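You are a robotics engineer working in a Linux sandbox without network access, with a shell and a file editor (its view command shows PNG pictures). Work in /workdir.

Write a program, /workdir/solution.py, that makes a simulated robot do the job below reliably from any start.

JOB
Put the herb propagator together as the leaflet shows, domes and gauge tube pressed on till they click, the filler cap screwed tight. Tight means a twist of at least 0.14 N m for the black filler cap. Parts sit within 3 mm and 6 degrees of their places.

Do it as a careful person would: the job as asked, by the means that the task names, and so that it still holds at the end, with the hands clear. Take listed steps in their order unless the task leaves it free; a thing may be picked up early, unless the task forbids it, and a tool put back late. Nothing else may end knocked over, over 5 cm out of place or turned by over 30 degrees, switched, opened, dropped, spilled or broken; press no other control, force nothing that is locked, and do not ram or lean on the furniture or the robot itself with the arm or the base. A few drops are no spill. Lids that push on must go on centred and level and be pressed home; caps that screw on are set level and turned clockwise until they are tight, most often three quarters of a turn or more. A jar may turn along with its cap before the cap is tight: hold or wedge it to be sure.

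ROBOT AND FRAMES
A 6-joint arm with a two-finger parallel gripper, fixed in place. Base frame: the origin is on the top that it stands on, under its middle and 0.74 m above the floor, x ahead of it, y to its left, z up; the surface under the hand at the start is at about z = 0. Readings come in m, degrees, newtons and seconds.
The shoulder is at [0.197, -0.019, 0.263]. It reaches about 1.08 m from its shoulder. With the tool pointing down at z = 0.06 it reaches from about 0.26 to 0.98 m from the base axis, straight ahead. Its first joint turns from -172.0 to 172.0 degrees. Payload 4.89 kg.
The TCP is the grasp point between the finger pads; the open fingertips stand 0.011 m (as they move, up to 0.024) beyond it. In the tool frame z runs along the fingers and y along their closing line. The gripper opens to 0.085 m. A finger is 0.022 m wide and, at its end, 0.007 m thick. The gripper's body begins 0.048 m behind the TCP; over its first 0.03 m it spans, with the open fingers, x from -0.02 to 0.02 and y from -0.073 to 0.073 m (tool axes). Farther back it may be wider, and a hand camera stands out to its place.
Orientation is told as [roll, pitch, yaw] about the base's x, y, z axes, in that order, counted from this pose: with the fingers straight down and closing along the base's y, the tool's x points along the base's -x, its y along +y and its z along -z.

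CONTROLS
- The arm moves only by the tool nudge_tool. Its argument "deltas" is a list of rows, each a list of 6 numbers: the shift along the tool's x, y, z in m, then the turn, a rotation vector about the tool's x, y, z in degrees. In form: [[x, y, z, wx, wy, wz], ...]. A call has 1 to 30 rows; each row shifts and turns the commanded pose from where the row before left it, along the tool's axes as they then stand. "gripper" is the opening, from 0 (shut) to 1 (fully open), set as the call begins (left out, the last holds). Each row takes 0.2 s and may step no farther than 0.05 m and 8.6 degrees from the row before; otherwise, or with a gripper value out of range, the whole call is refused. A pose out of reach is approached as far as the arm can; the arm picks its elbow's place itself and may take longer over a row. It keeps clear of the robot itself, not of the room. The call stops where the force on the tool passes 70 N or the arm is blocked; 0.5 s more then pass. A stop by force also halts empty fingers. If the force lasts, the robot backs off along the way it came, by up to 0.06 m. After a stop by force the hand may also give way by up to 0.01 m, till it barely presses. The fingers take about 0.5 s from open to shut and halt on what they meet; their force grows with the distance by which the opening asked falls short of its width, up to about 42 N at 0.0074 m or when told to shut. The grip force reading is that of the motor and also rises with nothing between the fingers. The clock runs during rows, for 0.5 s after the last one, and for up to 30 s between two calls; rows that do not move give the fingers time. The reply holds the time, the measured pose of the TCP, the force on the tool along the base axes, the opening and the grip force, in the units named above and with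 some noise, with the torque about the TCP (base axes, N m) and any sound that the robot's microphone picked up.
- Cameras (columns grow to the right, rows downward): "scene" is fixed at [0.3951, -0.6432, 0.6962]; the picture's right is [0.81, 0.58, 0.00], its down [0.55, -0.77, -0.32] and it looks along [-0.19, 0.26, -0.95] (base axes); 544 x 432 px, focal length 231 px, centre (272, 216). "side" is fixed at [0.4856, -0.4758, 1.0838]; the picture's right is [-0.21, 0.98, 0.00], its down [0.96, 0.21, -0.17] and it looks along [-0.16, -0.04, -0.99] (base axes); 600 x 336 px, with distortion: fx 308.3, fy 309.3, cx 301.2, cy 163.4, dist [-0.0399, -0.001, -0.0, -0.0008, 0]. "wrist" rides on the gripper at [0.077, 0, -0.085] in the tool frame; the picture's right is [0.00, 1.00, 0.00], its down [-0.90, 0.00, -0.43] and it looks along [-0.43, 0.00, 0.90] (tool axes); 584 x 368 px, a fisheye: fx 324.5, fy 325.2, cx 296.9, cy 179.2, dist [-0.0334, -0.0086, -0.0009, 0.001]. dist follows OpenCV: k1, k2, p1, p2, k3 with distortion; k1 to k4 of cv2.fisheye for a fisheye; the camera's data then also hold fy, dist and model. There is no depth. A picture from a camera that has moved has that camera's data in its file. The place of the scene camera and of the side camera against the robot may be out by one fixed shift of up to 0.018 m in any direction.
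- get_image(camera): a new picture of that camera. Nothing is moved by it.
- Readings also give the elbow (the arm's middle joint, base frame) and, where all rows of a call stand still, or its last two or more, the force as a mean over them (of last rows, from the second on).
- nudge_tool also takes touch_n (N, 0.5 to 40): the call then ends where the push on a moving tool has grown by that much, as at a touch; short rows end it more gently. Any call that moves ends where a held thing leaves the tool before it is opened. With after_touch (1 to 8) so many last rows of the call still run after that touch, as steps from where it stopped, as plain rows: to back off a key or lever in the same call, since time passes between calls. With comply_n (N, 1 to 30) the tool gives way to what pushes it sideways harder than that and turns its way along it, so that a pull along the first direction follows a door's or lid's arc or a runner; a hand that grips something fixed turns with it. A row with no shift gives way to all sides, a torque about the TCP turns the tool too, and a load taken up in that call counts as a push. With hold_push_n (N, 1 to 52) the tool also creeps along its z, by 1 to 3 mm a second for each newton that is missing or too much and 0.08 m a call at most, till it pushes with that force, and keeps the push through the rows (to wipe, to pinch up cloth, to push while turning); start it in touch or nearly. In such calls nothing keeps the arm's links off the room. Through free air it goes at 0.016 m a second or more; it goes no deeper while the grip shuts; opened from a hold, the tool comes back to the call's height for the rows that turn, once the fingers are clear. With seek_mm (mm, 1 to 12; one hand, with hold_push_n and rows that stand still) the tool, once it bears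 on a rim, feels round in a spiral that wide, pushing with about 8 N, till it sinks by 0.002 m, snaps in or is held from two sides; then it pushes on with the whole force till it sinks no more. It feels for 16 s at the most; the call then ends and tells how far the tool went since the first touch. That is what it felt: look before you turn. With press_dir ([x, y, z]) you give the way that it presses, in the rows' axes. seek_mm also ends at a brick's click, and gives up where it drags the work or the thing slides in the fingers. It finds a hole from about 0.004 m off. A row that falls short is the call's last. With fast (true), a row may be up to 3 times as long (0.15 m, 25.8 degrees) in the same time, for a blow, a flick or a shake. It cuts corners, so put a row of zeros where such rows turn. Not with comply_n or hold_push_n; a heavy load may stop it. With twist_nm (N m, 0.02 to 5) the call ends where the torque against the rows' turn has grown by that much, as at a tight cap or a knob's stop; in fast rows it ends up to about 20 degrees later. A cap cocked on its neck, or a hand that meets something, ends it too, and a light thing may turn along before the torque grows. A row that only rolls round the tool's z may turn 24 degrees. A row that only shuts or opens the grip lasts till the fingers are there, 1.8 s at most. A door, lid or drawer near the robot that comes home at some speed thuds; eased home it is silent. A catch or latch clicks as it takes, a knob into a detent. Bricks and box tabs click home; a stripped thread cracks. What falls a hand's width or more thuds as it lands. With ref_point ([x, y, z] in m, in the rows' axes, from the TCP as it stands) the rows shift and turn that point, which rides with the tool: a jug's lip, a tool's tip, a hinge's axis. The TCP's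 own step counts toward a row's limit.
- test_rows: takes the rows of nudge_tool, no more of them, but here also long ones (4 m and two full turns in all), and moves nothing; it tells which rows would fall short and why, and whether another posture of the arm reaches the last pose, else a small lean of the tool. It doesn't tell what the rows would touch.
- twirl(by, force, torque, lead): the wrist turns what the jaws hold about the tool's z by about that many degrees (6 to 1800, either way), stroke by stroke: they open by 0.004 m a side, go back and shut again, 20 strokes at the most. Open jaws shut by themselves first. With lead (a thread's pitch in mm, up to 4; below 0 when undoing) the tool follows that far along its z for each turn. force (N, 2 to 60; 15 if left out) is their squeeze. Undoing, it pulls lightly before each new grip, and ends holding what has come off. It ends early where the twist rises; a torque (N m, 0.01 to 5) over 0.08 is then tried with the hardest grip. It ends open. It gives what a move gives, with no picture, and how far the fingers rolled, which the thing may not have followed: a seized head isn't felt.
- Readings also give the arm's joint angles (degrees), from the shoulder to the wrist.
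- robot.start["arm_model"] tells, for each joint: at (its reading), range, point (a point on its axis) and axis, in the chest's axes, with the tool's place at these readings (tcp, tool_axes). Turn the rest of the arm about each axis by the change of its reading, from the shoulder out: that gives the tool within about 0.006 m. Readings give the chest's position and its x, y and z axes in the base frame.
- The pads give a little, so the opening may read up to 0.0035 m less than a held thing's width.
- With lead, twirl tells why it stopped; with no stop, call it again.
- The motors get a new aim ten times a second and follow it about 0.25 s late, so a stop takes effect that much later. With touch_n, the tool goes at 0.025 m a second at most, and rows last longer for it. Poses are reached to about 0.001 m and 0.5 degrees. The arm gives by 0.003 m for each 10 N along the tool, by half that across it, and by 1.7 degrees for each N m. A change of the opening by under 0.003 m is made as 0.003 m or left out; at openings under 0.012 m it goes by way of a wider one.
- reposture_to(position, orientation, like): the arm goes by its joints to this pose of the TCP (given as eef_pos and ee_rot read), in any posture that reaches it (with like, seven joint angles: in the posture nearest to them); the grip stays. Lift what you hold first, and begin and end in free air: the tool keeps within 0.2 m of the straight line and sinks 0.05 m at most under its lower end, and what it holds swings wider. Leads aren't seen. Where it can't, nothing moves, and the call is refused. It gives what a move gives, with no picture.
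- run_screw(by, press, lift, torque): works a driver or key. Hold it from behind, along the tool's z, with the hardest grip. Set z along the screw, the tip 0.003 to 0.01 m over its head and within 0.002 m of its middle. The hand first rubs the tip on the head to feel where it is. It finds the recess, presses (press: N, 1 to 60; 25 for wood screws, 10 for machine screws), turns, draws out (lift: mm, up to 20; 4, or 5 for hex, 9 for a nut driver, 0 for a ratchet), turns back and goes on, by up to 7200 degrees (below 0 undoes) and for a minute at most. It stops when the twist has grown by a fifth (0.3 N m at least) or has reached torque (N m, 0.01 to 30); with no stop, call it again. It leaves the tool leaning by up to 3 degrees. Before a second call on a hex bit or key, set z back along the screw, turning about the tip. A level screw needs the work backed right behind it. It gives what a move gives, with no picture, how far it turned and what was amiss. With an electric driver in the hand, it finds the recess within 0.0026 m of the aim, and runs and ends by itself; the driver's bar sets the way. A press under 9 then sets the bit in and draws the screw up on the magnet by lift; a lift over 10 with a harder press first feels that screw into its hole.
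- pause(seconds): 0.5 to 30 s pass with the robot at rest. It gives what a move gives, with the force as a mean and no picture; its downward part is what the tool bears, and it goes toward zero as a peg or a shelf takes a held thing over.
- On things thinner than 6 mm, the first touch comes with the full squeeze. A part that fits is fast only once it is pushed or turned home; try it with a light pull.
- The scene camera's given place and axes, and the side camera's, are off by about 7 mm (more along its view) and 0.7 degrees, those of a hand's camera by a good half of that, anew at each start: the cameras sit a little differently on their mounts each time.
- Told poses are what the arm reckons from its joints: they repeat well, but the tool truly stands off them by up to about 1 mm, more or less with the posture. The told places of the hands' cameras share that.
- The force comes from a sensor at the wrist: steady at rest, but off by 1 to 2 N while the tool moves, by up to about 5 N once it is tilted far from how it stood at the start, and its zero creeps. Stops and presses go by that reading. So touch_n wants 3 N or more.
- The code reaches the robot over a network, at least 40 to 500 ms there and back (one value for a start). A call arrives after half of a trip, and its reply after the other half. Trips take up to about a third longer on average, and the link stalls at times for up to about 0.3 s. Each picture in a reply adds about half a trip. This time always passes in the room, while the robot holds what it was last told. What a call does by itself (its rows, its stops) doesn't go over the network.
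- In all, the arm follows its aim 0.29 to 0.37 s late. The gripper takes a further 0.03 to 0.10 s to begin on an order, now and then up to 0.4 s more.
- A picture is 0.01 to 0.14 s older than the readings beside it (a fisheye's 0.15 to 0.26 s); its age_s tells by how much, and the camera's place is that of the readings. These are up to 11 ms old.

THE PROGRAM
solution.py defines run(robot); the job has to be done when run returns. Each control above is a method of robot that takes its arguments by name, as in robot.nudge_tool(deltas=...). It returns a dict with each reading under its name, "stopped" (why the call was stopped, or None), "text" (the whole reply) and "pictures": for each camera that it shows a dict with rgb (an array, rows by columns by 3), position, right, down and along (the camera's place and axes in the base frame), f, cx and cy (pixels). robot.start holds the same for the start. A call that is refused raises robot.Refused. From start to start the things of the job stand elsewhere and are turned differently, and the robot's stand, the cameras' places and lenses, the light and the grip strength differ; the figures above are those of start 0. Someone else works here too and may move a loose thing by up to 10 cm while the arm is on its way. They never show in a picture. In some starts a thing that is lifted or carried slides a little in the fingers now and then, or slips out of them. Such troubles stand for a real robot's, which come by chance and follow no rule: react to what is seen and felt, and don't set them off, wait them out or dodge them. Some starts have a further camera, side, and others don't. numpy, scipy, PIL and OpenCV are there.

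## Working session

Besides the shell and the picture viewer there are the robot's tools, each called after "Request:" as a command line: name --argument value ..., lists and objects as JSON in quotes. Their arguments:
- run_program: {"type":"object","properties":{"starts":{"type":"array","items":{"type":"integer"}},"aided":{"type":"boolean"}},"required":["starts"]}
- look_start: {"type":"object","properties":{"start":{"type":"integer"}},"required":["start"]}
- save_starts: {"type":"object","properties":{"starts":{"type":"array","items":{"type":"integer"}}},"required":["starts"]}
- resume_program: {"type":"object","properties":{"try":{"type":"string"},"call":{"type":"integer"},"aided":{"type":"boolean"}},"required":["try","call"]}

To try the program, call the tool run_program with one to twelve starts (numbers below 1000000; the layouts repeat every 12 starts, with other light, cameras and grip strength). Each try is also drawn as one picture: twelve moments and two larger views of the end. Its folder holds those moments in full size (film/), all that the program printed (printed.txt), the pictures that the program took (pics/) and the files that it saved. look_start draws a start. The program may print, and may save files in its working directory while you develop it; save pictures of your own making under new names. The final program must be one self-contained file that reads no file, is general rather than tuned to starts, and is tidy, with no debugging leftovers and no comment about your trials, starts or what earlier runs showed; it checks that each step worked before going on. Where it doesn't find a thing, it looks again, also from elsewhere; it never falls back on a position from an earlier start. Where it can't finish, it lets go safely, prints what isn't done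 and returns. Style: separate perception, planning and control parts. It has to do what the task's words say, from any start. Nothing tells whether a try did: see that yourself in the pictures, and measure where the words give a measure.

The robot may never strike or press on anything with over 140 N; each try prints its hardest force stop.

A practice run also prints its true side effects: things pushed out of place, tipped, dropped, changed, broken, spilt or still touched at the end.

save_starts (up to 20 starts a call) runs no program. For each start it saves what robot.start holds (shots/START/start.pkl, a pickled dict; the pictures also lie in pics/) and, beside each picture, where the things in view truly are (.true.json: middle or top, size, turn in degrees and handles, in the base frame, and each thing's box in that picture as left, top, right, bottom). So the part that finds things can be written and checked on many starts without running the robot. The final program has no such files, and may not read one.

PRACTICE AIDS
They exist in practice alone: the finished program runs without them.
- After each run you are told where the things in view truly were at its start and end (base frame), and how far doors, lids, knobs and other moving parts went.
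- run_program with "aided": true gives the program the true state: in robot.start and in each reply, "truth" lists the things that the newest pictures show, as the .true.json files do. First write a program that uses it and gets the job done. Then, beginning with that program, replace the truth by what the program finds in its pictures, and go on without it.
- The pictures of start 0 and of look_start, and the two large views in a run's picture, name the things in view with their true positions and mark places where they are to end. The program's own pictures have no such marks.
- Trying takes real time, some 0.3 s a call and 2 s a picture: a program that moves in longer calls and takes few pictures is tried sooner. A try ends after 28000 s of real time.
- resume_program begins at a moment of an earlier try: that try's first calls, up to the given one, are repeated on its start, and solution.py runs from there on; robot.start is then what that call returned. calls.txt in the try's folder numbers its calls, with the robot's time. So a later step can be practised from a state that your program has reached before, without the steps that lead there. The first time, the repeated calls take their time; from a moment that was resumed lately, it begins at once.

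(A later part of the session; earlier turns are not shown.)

```bash
cd /workdir && sed -n 290,540p src/3_perception.py
```

```text
    tones = cv2.remap(view.tones, np.float32(view.project(circles)), None, cv2.INTER_LINEAR)
    within, rim = np.median(tones[..., 0], 1)
    return pose @ CAP_OVER if (within < 0.55 * rim) == (facing > 0) else pose


def in_sight(points, eye, things):
    """Which points no thing hides from the eye."""
    steps = np.r_[np.arange(1.5, 20, 1.5), np.arange(20, 100, 4), np.arange(100, 400, 12)] * MM
    lengths = np.linalg.norm(eye - points, axis=1)
    rays = points[:, None] + np.minimum(steps, lengths[:, None])[..., None] * unit(eye - points)[:, None]
    free = np.ones(len(points), bool)
    for thing in things:
        free[free] = thing.distance(rays[free], 0.0).min(1, initial=1.0) > -0.4 * MM
    return free


class Trace:
    """How strongly a picture shows an edge at each offset across points of a thing's predicted outline."""
    STEP = 0.5

    def __init__(self, view, thing, others, reach):
        eye = carry(inverse(thing.pose), view.eye)
        lines = [line for solid in thing.shape.edges for line in solid.outline(eye)]
        edge_count = sum(len(points) for points, _ in lines)
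        for radius, height in thing.shape.bands:
            points, outward = thing.shape.solids[0].circle(radius * MM, height * MM, 40)
            facing = (unit(eye - points) * outward).sum(1) > 0.25
            lines.append((points[facing], np.cross((0, 0, 1), outward[facing])))
        points = carry(thing.pose, np.concatenate([points for points, _ in lines]))
        ways = np.concatenate([ways for _, ways in lines]) @ thing.pose[:3, :3].T
        wanted = view.shows(points) & (abs((unit(view.eye - points) * ways).sum(1)) < 0.94)
        wanted[wanted] = in_sight(points[wanted], view.eye, [thing] + [other for other in others if other is not thing])
        self.points, self.is_band = points[wanted], (np.arange(len(points)) >= edge_count)[wanted]
        pixels = view.project(self.points)
        along = unit(view.project(self.points + 1e-4 * ways[wanted]) - pixels)
        across = along[:, ::-1] * (-1, 1)
        self.gradient = np.stack([((view.project(self.points + step) - pixels) * across).sum(1) / 1e-5
                                  for step in 1e-5 * np.eye(3)], 1)
        self.offsets = np.arange(-reach, reach + self.STEP, self.STEP)
        self.strength = np.zeros((len(pixels), len(self.offsets)))
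        if len(pixels):
            self.measure(view, pixels, along, across)

    def measure(self, view, pixels, along, across):
        offsets = np.r_[self.offsets[0] - self.STEP * np.arange(4, 0, -1), self.offsets,
                        self.offsets[-1] + self.STEP * np.arange(1, 5)]
        grid = pixels[:, None] + offsets[:, None] * across[:, None]
        tones = np.mean([cv2.remap(view.tones, np.float32(grid + step * along[:, None]), None, cv2.INTER_CUBIC,
                                   borderMode=cv2.BORDER_REPLICATE) for step in (-2, -1, 0, 1, 2)], 0)
        steps = np.linalg.norm(tones[:, 6:-2] - tones[:, 2:-6], axis=2)
        dips = np.maximum(np.minimum(tones[:, 8:, 0], tones[:, :-8, 0]) - tones[:, 4:-4, 0], 0)
        self.strength = np.where(self.is_band[:, None], 2 * dips, steps)

    def jacobian(self, frame):
        """How many pixels each point moves across its edge as the thing shifts and turns in this frame."""
        torque = np.cross(self.points - frame[:3, 3], self.gradient) * np.radians(1)
        return np.hstack([self.gradient @ frame[:3, :3], torque @ frame[:3, :3]])


def solve_edges(traces, jacobian, spread, used):
    """The step that lays the outlines onto the pictures' edges, and which of their points then meet one.

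    spread is how far each unknown may be off, and used how far it has been moved already.
    """
    offsets, strength = traces[0].offsets, np.concatenate([trace.strength for trace in traces])
    votes = strength ** 2 / (strength ** 2 + 8.0 ** 2)
    rows, random = np.arange(len(strength)), np.random.default_rng(0)
    scaled, step = jacobian * spread, np.zeros(len(spread))
    used = used / np.maximum(spread, 1e-12)
    width = min(1.0, 0.6 * offsets[-1] / max(np.sqrt((scaled ** 2).sum(1).mean()), 1e-9))
    for narrowing in (1.0, 0.5, 0.25):
        trials = step + width * narrowing * np.vstack([0 * step, random.normal(size=(600, len(step)))])
        columns = ((trials @ scaled.T - offsets[0]) / Trace.STEP).round().astype(int)
        gains = votes[rows, columns.clip(0, len(offsets) - 1)] * ((columns >= 0) & (columns < len(offsets)))
        step = trials[(gains.sum(1) - 0.004 * len(rows) * ((trials + used) ** 2).sum(1)).argmax()]
    before, peak, after = strength[:, :-2], strength[:, 1:-1], strength[:, 2:]
    is_peak = (peak >= before) & (peak > after) & (peak > 3.0)
    places = offsets[1:-1] + Trace.STEP * 0.5 * (before - after) / np.minimum(before - 2 * peak + after, -1e-6)
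    for scale in (1.5, 1.0, 0.7, 0.5, 0.5):
        misses = places - (scaled @ step)[:, None]
        trust = is_peak * votes[:, 1:-1] / (1 + (misses / scale) ** 2) ** 2
        chosen = trust.argmax(1)
        miss, weight = misses[rows, chosen] * is_peak[rows, chosen], trust[rows, chosen]
        normal = scaled.T @ (scaled * weight[:, None]) + np.eye(len(step))
        step = step + np.linalg.solve(normal, scaled.T @ (weight * miss) - step - used)
    tolerance = np.concatenate([np.maximum(1.1, 0.35 * MM * np.linalg.norm(trace.gradient, axis=1)) for trace in traces])
    return step * spread, is_peak[rows, chosen] & (abs(miss) < tolerance)


def support_of(thing, traces, agrees):
    """The share of the outlines in sight that met an edge; less for a long thing whose ends are not there."""
    support = agrees.sum() / (len(agrees) + 4)
    lengthwise = (unit(np.concatenate([trace.gradient for trace in traces])) @ thing.pose[:3, 0]) ** 2
    ends = (lengthwise @ agrees + support) / (lengthwise.sum() + 1)
    return min(support, 1.5 * ends) if thing.shape.spin else support


@dataclass
class Group:
    """Things that move as one, and how far they may be off along and about the axes of a frame."""
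    things: list
    frame: np.ndarray
    spread: tuple


def fit_edges(views, groups, others, reaches, mount_spread=(0,) * 6):
    """Moves the groups, and if asked the camera on its mount, onto the edges that the views show.

    Each round searches a reach in pixels. Returns how well the edges support the outcome.
    """
    spread = np.concatenate([group.spread for group in groups] + [mount_spread]).astype(float)
    used = np.zeros(len(spread))
    for reach in reaches:
        traces, blocks = [], []
        for view, (index, group) in product(views, enumerate(groups)):
            for thing in group.things:
                trace = Trace(view, thing, others, reach)
                block = np.zeros((len(trace.points), len(spread)))
                block[:, 6 * index:6 * index + 6] = trace.jacobian(group.frame)
                block[:, -6:] = -trace.jacobian(view.camera)
                traces.append(trace)
                blocks.append(block)
        if sum(map(len, blocks)) < 8:
            return 0.0
        step, agrees = solve_edges(traces, np.vstack(blocks), spread, used)
        used += step
        for index, group in enumerate(groups):
            move = group.frame @ displacement(step[6 * index:6 * index + 6]) @ inverse(group.frame)
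            group.frame = move @ group.frame
            for thing in group.things:
                thing.pose = move @ thing.pose
        for view in views:
            if any(mount_spread):
                view.remount(view.mount @ displacement(step[-6:]))
    return support_of(groups[0].things[0], traces, agrees)


def on_level(shifted, turned):
    """The spread of a thing that can only slide and turn on what it stands on."""
    return shifted, shifted, 0, 0, 0, turned


@dataclass
class Guess:
    """How things may have moved since they were last seen."""
    spread: tuple                   # along and about level axes
    reaches: tuple                  # in pixels, round by round
    handicap: float = 0.0           # by how much it must fit better than a smaller move


STANDING = [Guess(on_level(0.0006, 0.3), (4, 3)), Guess(on_level(0.0025, 1.5), (16, 6, 3), 0.15)]
IN_PLAY = [Guess(on_level(0.0006, 0.15), (4, 3)), Guess(on_level(0.0018, 0.5), (14, 6, 3), 0.08)]
SNUG = [Guess(on_level(0.0004, 0.1), (3, 3))]
ASKEW = STANDING + [Guess((0.003, 0.003, 0.003, 4, 4, 2), (20, 8, 3), 0.2)]
HELD = [Guess((0.0001, 0.0004, 0.0006, 0.25, 0.1, 0.3), (6, 3)),
        Guess((0.0001, 0.0004, 0.004, 0.25, 0.1, 0.3), (24, 6, 3), 0.08),
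        Guess((0.002, 0.0005, 0.003, 0.5, 3, 0.7), (14, 6, 3), 0.24),
        Guess((0.009, 0.001, 0.009, 1.5, 9, 2), (40, 14, 6, 3), 0.33)]


class Scene:
    """Where everything stands, as far as the pictures have shown."""

    def __init__(self):
        self.mount = np.eye(4)                      # how the hand camera sits off its told place
        self.things = list(STAND)
        self.assembly = {}                          # the trough and all in it, each with what it sits on
        self.plans = set()                          # what has been seen of the top

    def others(self, *things):
        return [other for other in self.things if other.pose is not None and other not in things]

    def with_riders(self, thing):
        """A thing and all that sits on it."""
        return [thing, *chain(*(self.with_riders(part) for part, base in self.assembly.items() if base is thing))]

    def fit(self, views, things, spread, frame, reaches):
        """Lays things that move as one onto their edges; returns the share of the outline that met one."""
        return fit_edges(views, [Group(things, frame, spread)], self.others(), reaches)

    def settle(self, views, things, guesses, frame=None):
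        """Follows things that move as one by the guess that best explains the views; returns its rating."""
        before, best, poses = [thing.pose for thing in things], -1.0, None
        frame = shift(*things[0].middle) if frame is None else frame
        for guess in guesses:
            if best < 0.95 - guess.handicap:
                rating = self.fit(views, things, guess.spread, frame, guess.reaches) - guess.handicap
                if rating > best:
                    best, poses = rating, [thing.pose for thing in things]
                set_poses(things, before)
        set_poses(things, poses if best > LEAST_SUPPORT else before)
        return best

    def follow_assembly(self, views, base):
        """Follows the assembly as a whole, then the deck within its play, and last the base of the next part."""
        whole = list(self.assembly)
        support = self.settle(views, whole, STANDING)
        decked = [part for deck in whole if deck.shape is DECK for part in self.with_riders(deck)]
        if decked and support > LEAST_SUPPORT:
            self.settle(views, [thing for thing in whole if thing not in decked], IN_PLAY)
            self.settle(views, decked, IN_PLAY)
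            if base in decked[1:]:
                self.settle(views, self.with_riders(base), SNUG)
        return support

    def calibrate(self, far, near, trough):
        """Finds how the camera sits on the hand, and which way the trough points, from views all round it."""
        results = []
        for pose in (trough.pose, trough.pose @ turn(z=180)):
            trough.pose = pose
            far[0].remount(self.mount)
            for views in (far, far + near, far + near):
                for view in views:
                    view.remount(far[0].mount)
                support = fit_edges(views, [Group([trough], trough.pose, on_level(0.006, 1))], self.others(),
                                    (16, 8, 3), MOUNT_SPREAD)
            results.append((support, trough.pose, far[0].mount))
        support, trough.pose, self.mount = max(results, key=lambda result: result[0])
        for view in far + near:
            view.remount(self.mount)
        return support

    def search(self, views, part, attitudes, reach=np.inf):
        """The best match (score, pose) of a part on the top, by its colours and then by its edges."""
        others, floor = self.others(part), 0.0
        if part in self.assembly:
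            others, floor = self.others(*self.assembly), part.pose[2, 3]
        sights, best = sights_of(views, others), (0.0, None)
        self.plans.update(view.plan for view in views)
        near = part.middle if reach < np.inf else None
        for attitude in attitudes:
            matches = detect(sights, part.shape, attitude, near, reach, floor)
            for agreement, pose in matches[:3]:
                if agreement < max(0.2, 0.6 * matches[0][0]):
                    break
                centre = shift(*carry(pose, part.shape.middle))
                has_ends = part.shape.spin == 1 or lean(attitude) > 45
                for end_for_end in (0, 180) if has_ends else (0,):
                    trial = Thing(part.name, part.shape, centre @ turn(z=end_for_end) @ inverse(centre) @ pose)
                    spread = on_level(0.005, min(8, 0.3 / part.shape.radius))
                    support = fit_edges(views, [Group([trial], centre, spread)], others, (14, 6, 3))
                    score = np.sqrt(support * colour_agreement(sights, part.shape, trial.pose))
                    best = max(best, (score, trial.pose), key=lambda match: match[0])
        return best


def set_poses(things, poses):
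    for thing, pose in zip(things, poses):
        thing.pose = pose
```

```bash
cd /workdir && cat src/4_planning.py
```

```text
# ======================================================================================================
# Planning
# ======================================================================================================

FIRST_JOINT = np.array([0.06, 0, 0.263])
UPPER_ARM, FOREARM, SIDE_STEP, WRIST_LINK, HAND_LENGTH = 0.425, 0.392, 0.134, 0.1, 0.242
JOINT_RANGE = np.array([(-122, -90, 16, -60, 15, -171), (116, 105, 159, 265, 165, 171)])
FOREARM_RADII = (0.062, 0.064, 0.064, 0.058, 0.05, 0.046, 0.05, 0.06, 0.069, 0.071, 0.064)
FOREARM_PADDING = 0.02              # by so much these balls are wider than the forearm's tube
LINK_BALLS = [np.array([(0, 0.145, z, 0.078) for z in np.linspace(0, UPPER_ARM, 9)]),
              np.array([(0, 0.007, z, radius) for z, radius in zip(np.linspace(0, FOREARM, 11), FOREARM_RADII)]
                       + [(0, 0.05, 0, 0.062), (0, -0.02, FOREARM, 0.046)]),
              np.array([(0, -0.06, 0, 0.052)] + [(0, 0, z, 0.052) for z in (-0.02, 0.02, 0.06, 0.105)])]
ROW_LENGTH, ROW_ANGLE = 0.045, 8.0
APPROACH = 0.08                     # how far the hand stands back from a part to look at it
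ROOM = 0.012                        # what is kept free round the robot on its way
TRAVEL_HEIGHT = 0.085               # hand and load pass over anything that stands loose on the top


def link_frames(joints):
    """The poses of the upper arm, the forearm, the wrist and the tool."""
    base, shoulder, elbow, pitch, sway, roll = joints
    upper = shift(*FIRST_JOINT) @ turn(z=base) @ turn(y=shoulder)
    fore = upper @ shift(z=UPPER_ARM) @ turn(y=elbow)
    wrist = fore @ shift(y=SIDE_STEP, z=FOREARM) @ turn(y=90 - pitch)
    tool = wrist @ shift(z=WRIST_LINK) @ turn(y=90) @ turn(x=sway - 90) @ turn(z=roll) @ shift(z=HAND_LENGTH)
    return upper, fore, wrist, tool


def solve_joints(tool):
    """The joint angles, with the elbow up, that bring the tool to a pose; None if there are none."""
    wrist = carry(tool, (0, 0, -HAND_LENGTH)) - FIRST_JOINT
    if np.hypot(*wrist[:2]) < SIDE_STEP + 0.02:
        return None
    base = heading(wrist) - np.degrees(np.arcsin(SIDE_STEP / np.hypot(*wrist[:2])))
    across, _, fingers = (turn(z=-base) @ tool)[:3, :3].T
    link = unit(np.array([-fingers[2], 0, fingers[0]]))
    out, _, up = carry(turn(z=-base), wrist) - WRIST_LINK * link
    cosine = (out ** 2 + up ** 2 - UPPER_ARM ** 2 - FOREARM ** 2) / (2 * UPPER_ARM * FOREARM)
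    if abs(cosine) > 1:
        return None
    elbow = np.degrees(np.arccos(cosine))
    shoulder = heading((up, out)) - heading((UPPER_ARM + FOREARM * cosine, FOREARM * np.sqrt(1 - cosine ** 2)))
    pitch = shoulder + elbow + heading(link[::2])
    roll = heading((-across @ link, across @ np.cross(link, fingers)))
    joints = np.array([(base + 180) % 360 - 180, shoulder, elbow, pitch, np.degrees(np.arccos(fingers[1])), roll])
    return joints if (joints >= JOINT_RANGE[0]).all() and (joints <= JOINT_RANGE[1]).all() else None


def placed(pose, balls):
    return np.column_stack([carry(pose, balls[:, :3]), balls[:, 3]])


def least_gap(balls, obstacles):
    return min((thing.distance(balls[:, :3], 0.09) - balls[:, 3]).min() for thing in obstacles)


def gap_between(balls, others):
    return (np.linalg.norm(balls[:, None, :3] - others[:, :3], axis=2) - balls[:, 3:] - others[:, 3]).min()


def robot_gap(tools, opening, obstacles):
    """The least room round the hand and the arm over these poses of the tool; below 0 if one is out of reach."""
    hand, arm = [], []
    for tool in tools:
        joints = solve_joints(tool)
        if joints is None:
            return -1.0
        upper, fore, wrist = (placed(frame, balls) for frame, balls in zip(link_frames(joints), LINK_BALLS))
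        body = placed(tool, WRIST_BALLS)
        if min(gap_between(body, upper), gap_between(body[3:], fore) + FOREARM_PADDING) < 0:
            return -1.0
        hand += [placed(tool, hand_balls(round(opening, 3))), body]
        arm += [upper[3:], fore, wrist]
    balls = np.concatenate(hand + arm)
    return min(least_gap(balls, obstacles), (balls[:, 2] - balls[:, 3]).min())


@dataclass
class Load:
    """A thing in the fingers."""
    thing: Thing
    in_tool: np.ndarray
    width: float
    taken_at: np.ndarray = None     # the pose of the tool as the fingers shut
    as_taken: np.ndarray = None     # its pose in the tool before it was lifted

    @property
    def grip(self):
        return Grip(inverse(self.in_tool), self.width, 0.0)

    def gap(self, tools, obstacles):
        points = np.concatenate([carry(tool @ self.in_tool, self.thing.shape.surface) for tool in tools])
        return least_gap(np.column_stack([points, np.zeros(len(points))]), obstacles)


def straight_line(start, end, length=ROW_LENGTH, angle=ROW_ANGLE):
    """Poses, a row apart, from one pose (left out) to another."""
    step, (distance, swing) = difference(start, end), separation(start, end)
    count = 1 + int(max(distance / length, swing / angle))
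    return [start @ displacement(step * index / count) for index in range(1, count + 1)]


def joint_line(start, end):
    """Poses, a row apart, along which all joints turn evenly; None if an end is out of reach."""
    first, last = solve_joints(start), solve_joints(end)
    if first is None or last is None:
        return None
    poses, share = [start], 0.0
    while share < 1:
        step = 1 - share
        while True:
            pose = link_frames(first + (share + step) * (last - first))[-1]
            excess = max(np.divide(separation(poses[-1], pose), (ROW_LENGTH, ROW_ANGLE)))
            if excess <= 1 and step * abs(last - first).max() < 12:
                break
            step /= max(1.03 * excess, 1.1)
        poses.append(pose)
        share += step + 1e-9
    return poses[1:]


def routes(start, end, opening, obstacles, load=None):
    """Ways between two poses that keep well clear of everything, the lowest first; each is legs of poses."""
    def gap(poses):
        return min(robot_gap(poses, opening, obstacles), load.gap(poses, obstacles) if load else 1.0)

    def raised(pose, height, pull):
        lowest = carry(pose, hand_balls(round(opening, 3))[:, :3])[:, 2].min()
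        if load:
            lowest = min(lowest, carry(pose @ load.in_tool, load.thing.shape.corners)[:, 2].min())
        outward = pose[:2, 3] - FIRST_JOINT[:2]
        return shift(*pull * (0.55 * unit(outward) - outward), max(0.0, height - lowest)) @ pose

    def room_at(pose):
        """The room to keep on the way from a pose that may itself have little."""
        room = gap([pose])
        return min(ROOM, room - 0.3 * abs(room) - 0.0003)

    def climb(pose):
        """Short steps that lead from a tight place up and into the open."""
        steps = [shift(*0.012 * unit(np.array(way))) for way in product((-1, 0, 1), (-1, 0, 1), (0, 1)) if any(way)]
        steps += [shift(*FIRST_JOINT) @ turn(z=angle) @ shift(*-FIRST_JOINT) for angle in (1.5, -1.5)]
        poses, room = [pose], room_at(pose)
        while len(poses) < 25 and gap(straight_line(poses[-1], raised(poses[-1], TRAVEL_HEIGHT, 0), 0.02)) < ROOM:
            rated = [(gap([step @ poses[-1]]), step @ poses[-1]) for step in steps]
            least, best = max(rated, key=lambda option: min(option[0], 2 * ROOM) + 0.3 * option[1][2, 3])
            if least < room:
                break
            poses.append(best)
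        return poses

    def way_up(poses, height, pull):
        top = raised(poses[-1], height, pull)
        return gap([top]) >= ROOM and gap(straight_line(poses[-1], top, 0.02)) >= room_at(poses[-1]) and [top]

    heights = TRAVEL_HEIGHT + np.array([0, 0.025, 0.05, 0.08, 0.12, 0.17, 0.25, 0.33])
    for cramped in (False, True):
        leaving, coming = (climb(pose) if cramped else [pose] for pose in (start, end))
        for height, pull in product(heights, (0, 0.25, 0.6)):
            first = way_up(leaving, height, pull)
            last = first and way_up(coming, height, pull)
            middle = last and joint_line(*first, *last)
            if middle and gap(middle) >= ROOM:
                legs = [leaving[1:], *straight_legs(leaving[-1], *first), middle, *straight_legs(*last, coming[-1]),
                        coming[-2::-1]]
                yield [leg for leg in legs if leg]


def ways(start, end, *conditions):
    """A few routes between two poses, and then detours by a place in the open."""
    yield from islice(routes(start, end, *conditions), 5)
    ends = solve_joints(start), solve_joints(end)
    for share in (1.0, 0.75, 0.5) if all(joints is not None for joints in ends) else ():
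        base, *_, roll = np.mean(ends, 0)
        halt = link_frames((share * base, 15, 100, 115, 90, roll))[-1]
        for there, onward in zip(routes(start, halt, *conditions), islice(routes(halt, end, *conditions), 1)):
            yield there + onward


def straight_legs(*corners):
    return [straight_line(start, end, 0.03) for start, end in zip(corners, corners[1:]) if not np.allclose(start, end)]


def standing_back(tool):
    return tool @ shift(z=-APPROACH)


@dataclass(eq=False)
class Grip:
    pose: np.ndarray                # of the tool, in the part's frame
    width: float
    cost: float                     # how much less sure it is than the best one
    rough: bool = False             # then the part shifts as the fingers shut, and is only taken elsewhere


def both_ways(*tilts):
    return sorted({sign * tilt for tilt in tilts for sign in (1, -1)}, key=abs)


def grips(frame, width, depth, tilts, cost=0.0):
    """Grips that close along a frame's y, lean about it and reach a depth past its origin (millimetres)."""
    reach = shift(z=depth * MM - fingertip(width * MM))
    return [Grip(frame @ TOOL_DOWN @ turn(y=tilt) @ reach, width * MM, cost) for tilt in tilts]


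def grips_down_to(floor, width, tilts, cost=0.0):
    """Grips on an upright round part that keep the pads' lowest corner at a height and near its axis."""
    def corner(tilt):
        side = 1 if tilt >= 0 else -1
        return shift(side * (PAD - 19 * abs(tilt) / 90) * MM, 0, floor * MM), shift(side * PAD * MM)

    return [Grip(low @ TOOL_DOWN @ turn(y=tilt) @ middle @ shift(z=-fingertip(width * MM)), width * MM, cost)
            for tilt in tilts for low, middle in [corner(tilt)]]


def grips_across(height, width, past, tilts, cost=0.0):
    """Grips on a round part that may be lying: the pads' leading corner goes only so far past its axis."""
    return [grip for tilt, angle in zip(tilts, np.radians(np.abs(tilts)))
            for grip in grips(shift(z=height * MM), width, (past - PAD * abs(np.cos(angle))) / np.sin(angle), [tilt], cost)]


PAD = 11                            # half a finger's breadth, in millimetres
LEANS, ACROSS = both_ways(0, 10, 20, 30, 45, 60), both_ways(45, 60, 75, 90, 105, 120, 135)
GRIPS = {
    WICK: [grip for x, depth in product((0, 30, -30, 60, -60), (9.5, 5.5))
           for grip in grips(shift(x * MM, 0, 18.5 * MM), 34, depth, LEANS[:9], abs(x) / 60 + (9.5 - depth) / 2)]
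    + [replace(grip, rough=True) for x, roll in product((0, 40, -40), (12, -12))
       for grip in grips(shift(x * MM, 0, 18.5 * MM) @ turn(x=roll), 35, 9, LEANS[:3], 2 + abs(x) / 60)],
    FLOAT: grips_down_to(47, 6, LEANS + both_ways(75)) + grips_across(24, 6, 6, ACROSS[:8], 3)
    + [replace(grip, rough=True) for grip in grips(shift(z=7.4 * MM) @ turn(x=90), 14.8, -4.5, [0], 4)],
    DECK: [grip for side in (90, -90) for grip in grips(shift(7.5 * MM, 0, 19 * MM) @ turn(z=side), 29, 12, [0])]
    + [replace(grip, pose=shift(RING_PLACES[YELLOW] * MM) @ turn(z=side) @ grip.pose)
       for side in (0, 180, 30, 210, -30, 150) for grip in grips_down_to(8, 55.2, LEANS[:9], 2)],
    TUBE: grips_down_to(34, 24.6, LEANS[:5]) + grips_across(29, 24.6, 8, both_ways(30) + ACROSS)
    + grips_across(27, 24.6, 5, ACROSS, 3) + grips(shift(z=24 * MM) @ turn(x=90), 50, 3, [0], 2),
    CAP: grips_down_to(5, 35.6, LEANS) + grips(shift(z=8 * MM) @ turn(x=90), 16, 6, [0], 3)
    + [replace(grip, pose=CAP_OVER @ grip.pose) for grip in grips_down_to(5, 35.6, both_ways(30, 45, 60), 1)],
    DOME: grips_down_to(52.5, 14, LEANS + both_ways(75)) + grips_down_to(14, 53, both_ways(45, 60, 70, 78), 4)
    + grips_across(20, 53, 10, ACROSS[:8], 4),
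    **{shape: grips_down_to(42.5, 56, LEANS + both_ways(75)) + grips_across(44, 56, 10, ACROSS[2:], 3)
       for shape in POTS.values()},
}
REACHING_ROOM, RELEASE_ROOM = 0.018, 0.006          # how much wider than the part the fingers open


@dataclass
class Site:
    """A pose at which a part is to be taken or left, and what limits the hand there."""
    part: Thing
    pose: np.ndarray
    obstacles: list
    leaving: bool = False           # then the part comes down from above, and the fingers open only a little
    is_seat: bool = False           # then the grip has to be sure, and upright enough to press
    shunned: list = ()              # poses of the tool that have gone wrong
    margin: float = 0.001           # the least room round the robot

    def opening(self, width):
        return min(width + (RELEASE_ROOM if self.leaving else REACHING_ROOM), FULL_OPENING)

    def gap(self, tool, width):
        """The least room round the robot as it comes and goes."""
        opening = self.opening(width)
        above = [shift(z=height) @ tool for height in (0, 0.03, 0.07)]
        least = 1.0
        for tools, breadth in (([tool], opening), ([tool @ shift(z=-0.025), standing_back(tool)], opening),
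                               (above if self.leaving else [tool], width)):
            least = least if least < 0 else min(least, robot_gap(tools, breadth, self.obstacles))
        return least

    def candidates(self, grip):
        """The poses (cost, tool) in reach that hold the part in a grip, the cheapest first."""
        rated = []
        for likeness in () if grip.rough and self.is_seat else self.part.shape.likenesses:
            tool = self.pose @ likeness @ grip.pose
            slant = lean(tool @ TOOL_DOWN)
            joints = solve_joints(tool) if slant <= (47 if self.is_seat else 80) else None
            if joints is not None:
                failures = sum((np.array(separation(tool, other)) < (0.015, 25)).all() for other in self.shunned)
                rated.append((grip.cost + (slant / 25) ** 2 + slant / 50 + (joints[5] / 200) ** 2 + 10 * failures, tool))
        return sorted(rated, key=lambda hold: hold[0])

    def hold(self, grip, budget=np.inf):
        """The cheapest (cost, tool) that holds the part in a grip and touches nothing; or None."""
        best = None
        for cost, tool in self.candidates(grip):
            if cost >= budget:
                break
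            gap = self.gap(tool, grip.width)
            cost += 0.006 / np.clip(gap, 1e-6, 0.02) - 0.3
            if gap > self.margin and cost < budget:
                best, budget = (cost, tool), cost
        return best


def plan_transfer(start, goal):
    """The grip, and the tool's pose at the start, that best take a part from one site to another; or None."""
    def least_cost(site, grip):
        return min((cost for cost, _ in site.candidates(grip)), default=np.inf)

    bounds = [(least_cost(start, grip), least_cost(goal, grip), grip) for grip in GRIPS[start.part.shape]]
    best, budget = None, np.inf
    for first, last, grip in sorted(bounds, key=lambda bound: bound[0] + bound[1]):
        pick = first + last < budget and start.hold(grip, budget - last)
        place = pick and goal.hold(grip, budget - pick[0])
        if place:
            best, budget = (grip, pick[1]), pick[0] + place[0]
    return best


def resting_places(shape, spots):
    """Poses in which a shape can be put down on some free spots of the top."""
    attitudes = [np.eye(4)] + shape.rests
    for attitude, spot in product(attitudes, spots):
        is_round = shape.spin == 0 and lean(attitude) < 1
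        for angle in (0,) if is_round else range(0, 360, 45):
            yield shape.resting(turn(z=angle) @ attitude, *spot)


def plan_stopover(start, goal, spots):
    """A site on the top where a part can be left, and taken again in a grip that suits its goal; or None."""
    firsts, lasts = ([grip for grip in GRIPS[start.part.shape] if site.hold(grip)] for site in (start, goal))
    for budget, pose in product((6, 12), resting_places(start.part.shape, spots) if firsts and lasts else ()):
        stopover = replace(start, pose=pose, leaving=True)
        if any(replace(start, pose=pose).hold(grip, budget) for grip in lasts) and any(map(stopover.hold, firsts)):
            return stopover
    return None


def free_spots(plans, near, radius, obstacles):
    """Places on the bare top, clear of everything by a radius and with room for the arm, the nearest first."""
    grid = np.array(list(product(np.arange(-0.8, 0.8, 0.04), repeat=2)))
    grid = grid[abs(np.linalg.norm(grid, axis=1) - 0.58) < 0.2] + FIRST_JOINT[:2]
    points = np.column_stack([grid, np.full(len(grid), 0.01)])
    points = points[np.min([thing.distance(points, radius) for thing in obstacles], 0) > radius]
    for x, y, _ in sorted(points, key=lambda point: np.linalg.norm(point - near)):
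        hand = shift(x, y, 0.05) @ turn(z=heading((x, y))) @ TOOL_DOWN
        if bareness(plans, (x, y), radius) > 0.95 and robot_gap([hand], 0.05, obstacles) > 2 * ROOM:
            yield x, y


def viewpoints(target, height, start, obstacles):
    """Poses of the tool from which the hand camera looks down on a point from a height, the handiest first."""
    rated, now = [], solve_joints(start)
    for side, slope, roll in product(range(0, 360, 30), (25.5, 5, 40, 55), (0, 45, -45, 90, -90)):
        camera = (shift(*target) @ turn(z=side) @ TOOL_DOWN @ turn(y=-slope) @ turn(z=90 + roll)
                  @ shift(z=-height / np.cos(np.radians(slope))))
        tool = camera @ inverse(CAMERA_IN_TOOL)
        joints = solve_joints(tool)
        if joints is not None:
            way = 0 if now is None else abs(joints - now).max()
            rated.append((lean(tool @ TOOL_DOWN) / 12 + (slope / 35) ** 2 + way / 120 + (joints[5] / 170) ** 2, tool))
    for _, tool in sorted(rated, key=lambda option: option[0]):
        if robot_gap([tool], FULL_OPENING, obstacles) > 0.015:
            if in_sight(np.array([target]), camera_place(tool), obstacles)[0]:
                yield tool


def handy(place):
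    """The point on the top nearest to a place over which the arm is neither folded nor stretched."""
    outward = place[:2] - FIRST_JOINT[:2]
    return np.r_[FIRST_JOINT[:2] + unit(outward) * np.clip(np.linalg.norm(outward), 0.42, 0.7), 0]


def lookouts(place, height, start):
    """Four poses over a place, or as near it as is handy, that look to all sides."""
    over = shift(*handy(place)) @ shift(z=height)
    ahead = solve_joints(over @ turn(z=heading(place)) @ TOOL_DOWN)
    if ahead is None:
        return []
    poses = [over @ turn(z=ahead[0] - roll) @ TOOL_DOWN for roll in (-135, -45, 45, 135)]
    return sorted([poses, poses[::-1]], key=lambda order: abs(solve_joints(order[0]) - solve_joints(start))[5])[0]


def offsets_round(tool, radius=0.0016):
    """Level shifts that search round the tool's place, first where its camera judges worst, and lead back."""
    ahead = heading(tool[:3, 1]) + 90
    return [carry(turn(z=ahead + angle), (radius, 0, 0))[:2] for angle in (0, 180, 60, 240, 120, 300)] + [(0, 0)]


def nearest_likeness(shape, goal, pose):
    """Of all poses in which the shape looks as it does at the goal, the one nearest to a pose."""
    relative = inverse(goal) @ pose
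    angle = heading((relative[0, 0] + relative[1, 1], relative[1, 0] - relative[0, 1]))
    if shape.spin:
        angle = round(angle * shape.spin / 360) * 360 / shape.spin
    return goal @ turn(z=angle)


@dataclass
class Step:
    """One step of the leaflet. Heights count from the seat."""
    part: Thing
    base: Thing                     # what the part goes onto
    seat: tuple                     # its place there, in millimetres
    clear: float                    # at this height it is above all that it might meet
    near: float                     # and at this one just above what guides it
    fastening: str = None
    slack: float = 0.002            # if it bears higher than this, it has missed its seat

    @property
    def goal(self):
        return self.base.pose @ shift(*np.array(self.seat) * MM)


def leaflet_steps(trough):
    deck = Thing("pot deck", DECK)
    names = {ORANGE: "orange", YELLOW: "yellow", BLUE: "blue"}
    pots = {colour: Thing(f"{name} pot", POTS[colour]) for colour, name in names.items()}
    return [Step(Thing("wick bar", WICK), trough, (0, 0, 5.8), 0.07, 0.01),
            Step(Thing("float", FLOAT), trough, (135, 0, 6), 0.07, 0.01),
            Step(deck, trough, (28.5, 0, 46.3), 0.06, 0.033, slack=0.003),
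            Step(Thing("gauge tube", TUBE), deck, (COLLAR_PLACE, 0, 5.2), 0.045, 0.017, "click", 0.006),
            Step(Thing("filler cap", CAP), trough, (NECK_PLACE, 0, 61.3), 0.045, 0.016, "screw", 0.0035),
            *(Step(pot, deck, (RING_PLACES[colour], 0, -21.4), 0.065, 0.025, slack=0.003)
              for colour, pot in pots.items()),
            *(Step(Thing(f"dome of the {pot.name}", DOME), pot, (0, 0, 47), 0.045, 0.013, "click", 0.003)
              for pot in pots.values())]
```

```bash
cd /workdir && cat src/5_control.py; sed -n 1,220p src/6_job.py
```

```text
# ======================================================================================================
# Control
# ======================================================================================================

TOUCH, LIGHT_TOUCH = 5, 3           # newtons


class Arm:
    """Moves the hand and keeps the latest readings. The aim is the pose that the arm was last told."""

    def __init__(self, robot):
        self.robot, self.clicks = robot, 0
        self.note(robot.start)
        self.aim = self.pose

    def note(self, reply):
        roll, pitch, yaw = reply["ee_rot"]
        self.pose = shift(*reply["eef_pos"]) @ turn(z=yaw) @ turn(y=pitch) @ turn(x=roll) @ TOOL_DOWN
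        self.width, self.squeeze, self.reply = reply["width"], reply["finger_force"], reply
        self.clicks += any(sound in str(reply.get("heard")) for sound in ("snap", "click"))

    def picture(self):
        return self.robot.get_image(camera="wrist")["pictures"]["wrist"]

    def rows_through(self, poses):
        return [difference(start, end).tolist() for start, end in zip([self.aim] + poses, poses)]

    def allows(self, poses):
        """Whether the arm's own check finds a way through these poses in reach and clear of the robot."""
        rows = self.rows_through(poses[::-1 - len(poses) // 30][::-1])
        return "fall short" not in self.robot.test_rows(deltas=rows)["text"]

    def send(self, poses, **options):
        """Runs through poses that lie a row apart. Returns why it ended early, or None."""
        for first in range(0, len(poses), 30):
            batch = poses[first:first + 30]
            self.note(self.robot.nudge_tool(deltas=self.rows_through(batch), **options))
            distance, angle = separation(self.pose, batch[-1])
            self.aim = (batch[-1] if angle < 1 else self.pose).copy()
            if self.reply["stopped"] or distance > 0.0025:
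                self.aim[:3, 3] = self.pose[:3, 3]
            if self.reply["stopped"] or distance > 0.015 or angle > 4:
                return self.reply["stopped"] or "it fell short"
        return None

    def follow(self, legs, **options):
        """Goes through free air, with a short rest at the end of each leg."""
        end = legs[-1][-1]
        failure = self.send([pose for leg in legs for pose in leg + leg[-1:]] + [end], **options)
        if not failure and not np.allclose(self.aim, end):
            failure = self.send(straight_line(self.aim, end) + [end] * 2)
        if failure:
            raise Trouble(f"the arm stopped on its way ({failure})")

    def move(self, pose, **options):
        self.follow([straight_line(self.aim, pose)], **options)

    def withdraw(self, pose):
        """Goes toward a pose as far as the arm can."""
        self.send(straight_line(self.aim, pose, 0.02) + [pose] * 2, touch_n=3 * TOUCH)

    def adjust(self, pose):
        """Brings the measured pose to a nearby one, in spite of the friction in the joints."""
        for _ in range(4):
            distance, angle = separation(self.pose, pose)
            if distance > 0.0003 or angle > 0.3:
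                self.move(pose @ inverse(self.pose) @ self.aim)

    def feel(self, pose, stride=0.01, force=TOUCH):
        """Goes slowly toward a pose, a stride in each row; returns whether something was in the way."""
        return bool(self.send(straight_line(self.aim, pose, stride) + [pose] * 2, touch_n=force))

    def set_fingers(self, opening):
        """Opens or shuts the fingers; a stop by force halts them, so they are then told again."""
        for _ in range(3):
            if not self.send([self.aim] * 3, gripper=min(opening / FULL_OPENING, 1.0)):
                break

    def shut(self, width):
        """Shuts the fingers on something of this width, gently, by way of a halt just short of it."""
        self.set_fingers(width + 0.004)
        self.set_fingers(0.0)

    def holds(self, width):
        return self.squeeze > 5 and abs(self.width - width) < min(0.0045, width / 2)

    def press(self, force, **options):
        """Pushes straight down with a force, whichever way the hand leans."""
        self.send([self.aim] * 12, hold_push_n=force, press_dir=(-self.aim[2, :3]).tolist(), **options)
        self.aim = self.pose

    def twirl(self, angle, torque):
        """Turns what lies between the fingers; returns how far they rolled, and whether the torque was met."""
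        self.note(self.robot.twirl(by=angle, force=30, torque=torque, lead=np.copysign(3, angle)))
        self.aim = self.pose
        return self.reply.get("fingers rolled", 0.0), "twist" in (self.reply["stopped"] or "")


# ======================================================================================================
# The job
# ======================================================================================================

SURVEY_HEIGHT, CLOSE = 0.37, 0.2    # of the hand as it surveys the top, and of the camera as it inspects a part
ATTEMPTS = 10
FOUND = 0.55                        # the least score of a search
CAP_TORQUE = 0.3                    # newton metres


class Job:
    def __init__(self, robot):
        self.arm, self.scene = Arm(robot), Scene()
        self.trough = Thing("trough", TROUGH)
        self.steps = leaflet_steps(self.trough)
        self.scene.things += [self.trough] + [step.part for step in self.steps]
        self.load, self.troubles = None, (Trouble, robot.Refused)
        self.shunned = []                           # holds that went wrong
        self.fallen = set()                         # parts that may lie any way up
        self.lodged = set()                         # parts that were left on the assembly
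        self.fastened = set()                       # parts that have clicked or been screwed tight

    # ---- moving and looking

    def look(self):
        if self.load:
            self.load.thing.pose = self.arm.pose @ self.load.in_tool
        return View(self.arm.picture(), self.scene.mount, self.arm.width)

    def obstacles(self):
        return self.scene.others(self.load and self.load.thing)

    def site(self, part, pose=None, **limits):
        return Site(part, part.pose if pose is None else pose, self.scene.others(part), shunned=self.shunned, **limits)

    def seat(self, step):
        return self.site(step.part, step.goal, leaving=True, is_seat=True)

    def travel(self, pose, opening=FULL_OPENING, onward=()):
        """Takes the hand to a pose, if there is a clear way there and onward. Empty fingers open as asked."""
        breadth = self.load.width if self.load else max(opening, self.arm.width)
        for legs in ways(self.arm.aim, pose, breadth, self.obstacles(), self.load):
            if self.arm.allows([*chain(*legs), *onward]):
                self.arm.follow(legs, **{} if self.load else {"gripper": min(opening / FULL_OPENING, 1.0)})
                return True
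        return False

    def look_round(self, place, height=SURVEY_HEIGHT):
        return [self.look() for pose in lookouts(place, height, self.arm.aim) if self.travel(pose)]

    def views_of(self, part, *heights):
        """Views down onto a part from these heights, each from another side, as far as the arm gets there."""
        eyes = []
        for height in heights:
            poses = (pose for pose in viewpoints(part.middle, height, self.arm.aim, self.scene.others(part))
                     if all(np.linalg.norm(camera_place(pose) - eye) > 0.1 for eye in eyes))
            if any(map(self.travel, islice(poses, 12))):
                eyes.append(camera_place(self.arm.aim))
                yield self.look()

    def stations(self):
        """Places over the top from which to search it."""
        centre = self.trough.middle
        places = [carry(shift(*centre) @ turn(z=angle), (0.33, 0, 0)) for angle in (0, 180, 60, 240, 120, 300)]
        return [centre] + [place for place in map(handy, places) if bareness(self.scene.plans, place, 0.15) > 0.6]

    # ---- finding things

    def find_trough(self):
        """Goes over the top till the hand camera shows the trough; returns views all round it."""
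        views = [View(picture, opening=self.arm.width if name == "wrist" else None)
                 for name, picture in self.arm.robot.start["pictures"].items()]
        glimpses = [pose[:3, 3] for _, pose in detect(sights_of(views, STAND), TROUGH, np.eye(4))[:2]]
        self.arm.withdraw(shift(z=max(0.0, SURVEY_HEIGHT - self.arm.aim[2, 3])) @ self.arm.aim)
        sweep = [carry(turn(z=angle), self.arm.aim[:3, 3]) for angle in (0, 40, -40, 80, -80, 120, -120)]
        plans = [view.plan for view in views]
        for place in map(handy, glimpses + sweep):
            if bareness(plans, place, 0.15) < 0.3 and np.linalg.norm((place - self.arm.aim[:3, 3])[:2]) > 0.1:
                continue
            views = self.look_round(place)
            plans += [view.plan for view in views]
            matches = detect(sights_of(views, STAND), TROUGH, np.eye(4))
            if matches and matches[0][0] > FOUND:
                self.trough.pose = matches[0][1]
                near = np.linalg.norm((handy(self.trough.middle) - place)[:2]) < 0.1
                return views if near else self.look_round(self.trough.middle)
        raise Trouble("the trough is not to be seen")

    def survey(self):
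        """Finds the trough and the leaflet, calibrates the hand camera, and then finds every part."""
        views = self.find_trough()
        self.scene.assembly[self.trough] = None
        agreement, pose = detect_leaflet(sights_of(views, self.scene.others()))
        if agreement > 0.35:
            self.scene.things += [Thing("leaflet", LEAFLET, pose), Thing("wall", WALL, pose)]
        if self.scene.calibrate(views, self.look_round(self.trough.middle, 0.17), self.trough) < 0.8:
            raise Trouble("the pictures of the trough do not agree")
        missing = sorted((step.part for step in self.steps), key=lambda part: -part.shape.radius)
        missing = [part for part in missing if not self.spot(views, part)]
        for station in self.stations()[1:]:
            if missing:
                views = self.look_round(station)
                missing = [part for part in missing if not self.spot(views, part)]

    def spot(self, views, part, reach=np.inf):
        """Looks for a loose part in views; returns whether it is there."""
        attitudes = [np.eye(4)] + (part.shape.rests if part in self.fallen or part.shape is TUBE else [])
        score, pose = self.scene.search(views, part, attitudes, reach)
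        if score > FOUND:
            part.pose = pose
        return score > FOUND

    def inspect(self, part, reach):
        """Looks for a part round where it was last seen, till a close view shows it; returns whether one did."""
        for view in self.views_of(part, CLOSE, 0.28, 0.34, CLOSE):
            expected = part.middle
            if not self.spot([view], part, reach):
                continue
            if view.eye[2] - expected[2] > 1.1 * CLOSE or np.linalg.norm(part.middle - expected) > 0.05:
                view = next(self.views_of(part, CLOSE), None)
                if view is None or not self.spot([view], part, 0.13):
                    continue
            self.check_neighbours(view, part)
            if part.shape is CAP and part in self.fallen:
                self.find_mouth(part)
            return True
        return False

    def find_mouth(self, cap):
        """Looks at a fallen cap from several sides till one of its faces shows which way round it lies."""
        poses = (cap_pose_by_mouth(view, cap.pose) for view in self.views_of(cap, *[CLOSE] * 5))
        cap.pose = next((pose for pose in poses if pose is not None), cap.pose)

    def examine(self, part):
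        """Looks down on a part that was left on the assembly; returns whether it is still about there."""
        for view in self.views_of(part, CLOSE, CLOSE):
            self.scene.follow_assembly([view], self.trough)
            if self.scene.settle([view], [part], ASKEW) > LEAST_SUPPORT:
                return True
        return False

    def find(self, part):
        """Makes sure where a loose part is: close by, and if need be all over the top."""
        if part in self.lodged and self.examine(part):
            return
        self.lodged.discard(part)
        if part.pose is not None and self.inspect(part, 0.3 if part in self.fallen else 0.13):
            return
        self.fallen.add(part)
        for station in self.stations():
            part.pose = None
            if self.spot(self.look_round(station), part) and self.inspect(part, 0.13):
                return
        part.pose = None
        raise Trouble("it is not to be seen")

    def find_assembly(self):
        """Finds the trough anew, with all that is in it."""
        things = list(self.scene.assembly)
        key = next((thing for thing in things if thing.shape is DECK), self.trough)
        score, pose = self.scene.search(self.look_round(self.trough.middle), key, [np.eye(4)], 0.15)
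        if score > FOUND:
            set_poses(things, [pose @ inverse(key.pose) @ thing.pose for thing in things])

    def check_neighbours(self, view, part):
        """Notes whether a loose thing near a part has been moved."""
        for other in self.scene.others(part, *self.scene.assembly):
            if other.shape in GRIPS and np.linalg.norm(other.middle - part.middle) < 0.25:
                points = carry(other.pose, other.shape.surface)
                if (view.shows(points) & in_sight(points, view.eye, self.scene.others(other))).mean() > 0.7:
                    if self.scene.settle([view], [other], STANDING) < 0.55:
                        self.spot([view], other, 0.13)

    # ---- taking and leaving

    def reach_round(self, part, tool, opening):
        """Brings the open fingers round a part, and watches that it stays where it is meanwhile."""
        if not self.travel(standing_back(tool), opening, [tool]):
            self.shunned.append(tool)
            raise Trouble("there is no clear way to it")
        for back in (0.035, 0.0):
            if self.arm.feel(tool @ shift(z=-back)):
                self.shunned.append(tool)
                self.fallen.add(part)
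                raise Trouble("the hand met something")
            before = part.pose
            support = self.scene.settle([self.look()], [part], STANDING)
            if support < 0.8 * LEAST_SUPPORT or separation(before, part.pose)[0] > 0.006:
                part.pose = before
                self.shunned.append(tool)
                raise Trouble("it is no longer where it was")
            tool = part.pose @ inverse(before) @ tool
        if separation(self.arm.pose, tool)[0] > 0.0015:
            self.arm.feel(tool @ inverse(self.arm.pose) @ self.arm.aim)
        return tool

    def grasp(self, site, grip, tool):
        """Shuts the fingers on a part, and looks how it sits in them while its height is still sure."""
        part = site.part
        tool = self.reach_round(part, tool, site.opening(grip.width))
        self.arm.shut(grip.width)
        if not self.arm.holds(grip.width):
            self.arm.set_fingers(site.opening(grip.width))
            self.fallen.add(part)
            raise Trouble("the fingers did not close on it")
        along, _, deep = difference(self.arm.pose, tool)[:3]
        self.load = Load(part, shift(along, 0, deep) @ inverse(tool) @ part.pose, self.arm.width, self.arm.pose)
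        self.lodged.discard(part)
        self.scene.settle([self.look()], [part], STANDING)
        self.load.in_tool = self.load.as_taken = inverse(self.arm.pose) @ part.pose

    def fetch(self, step):
        """Takes the part in a grip that suits its seat, if need be by way of a better place on the top."""
        part = step.part
        for _ in range(3):
            self.find(part)
            start = self.site(part, leaving=part in self.lodged)
            transfer = plan_transfer(start, self.seat(step))
```

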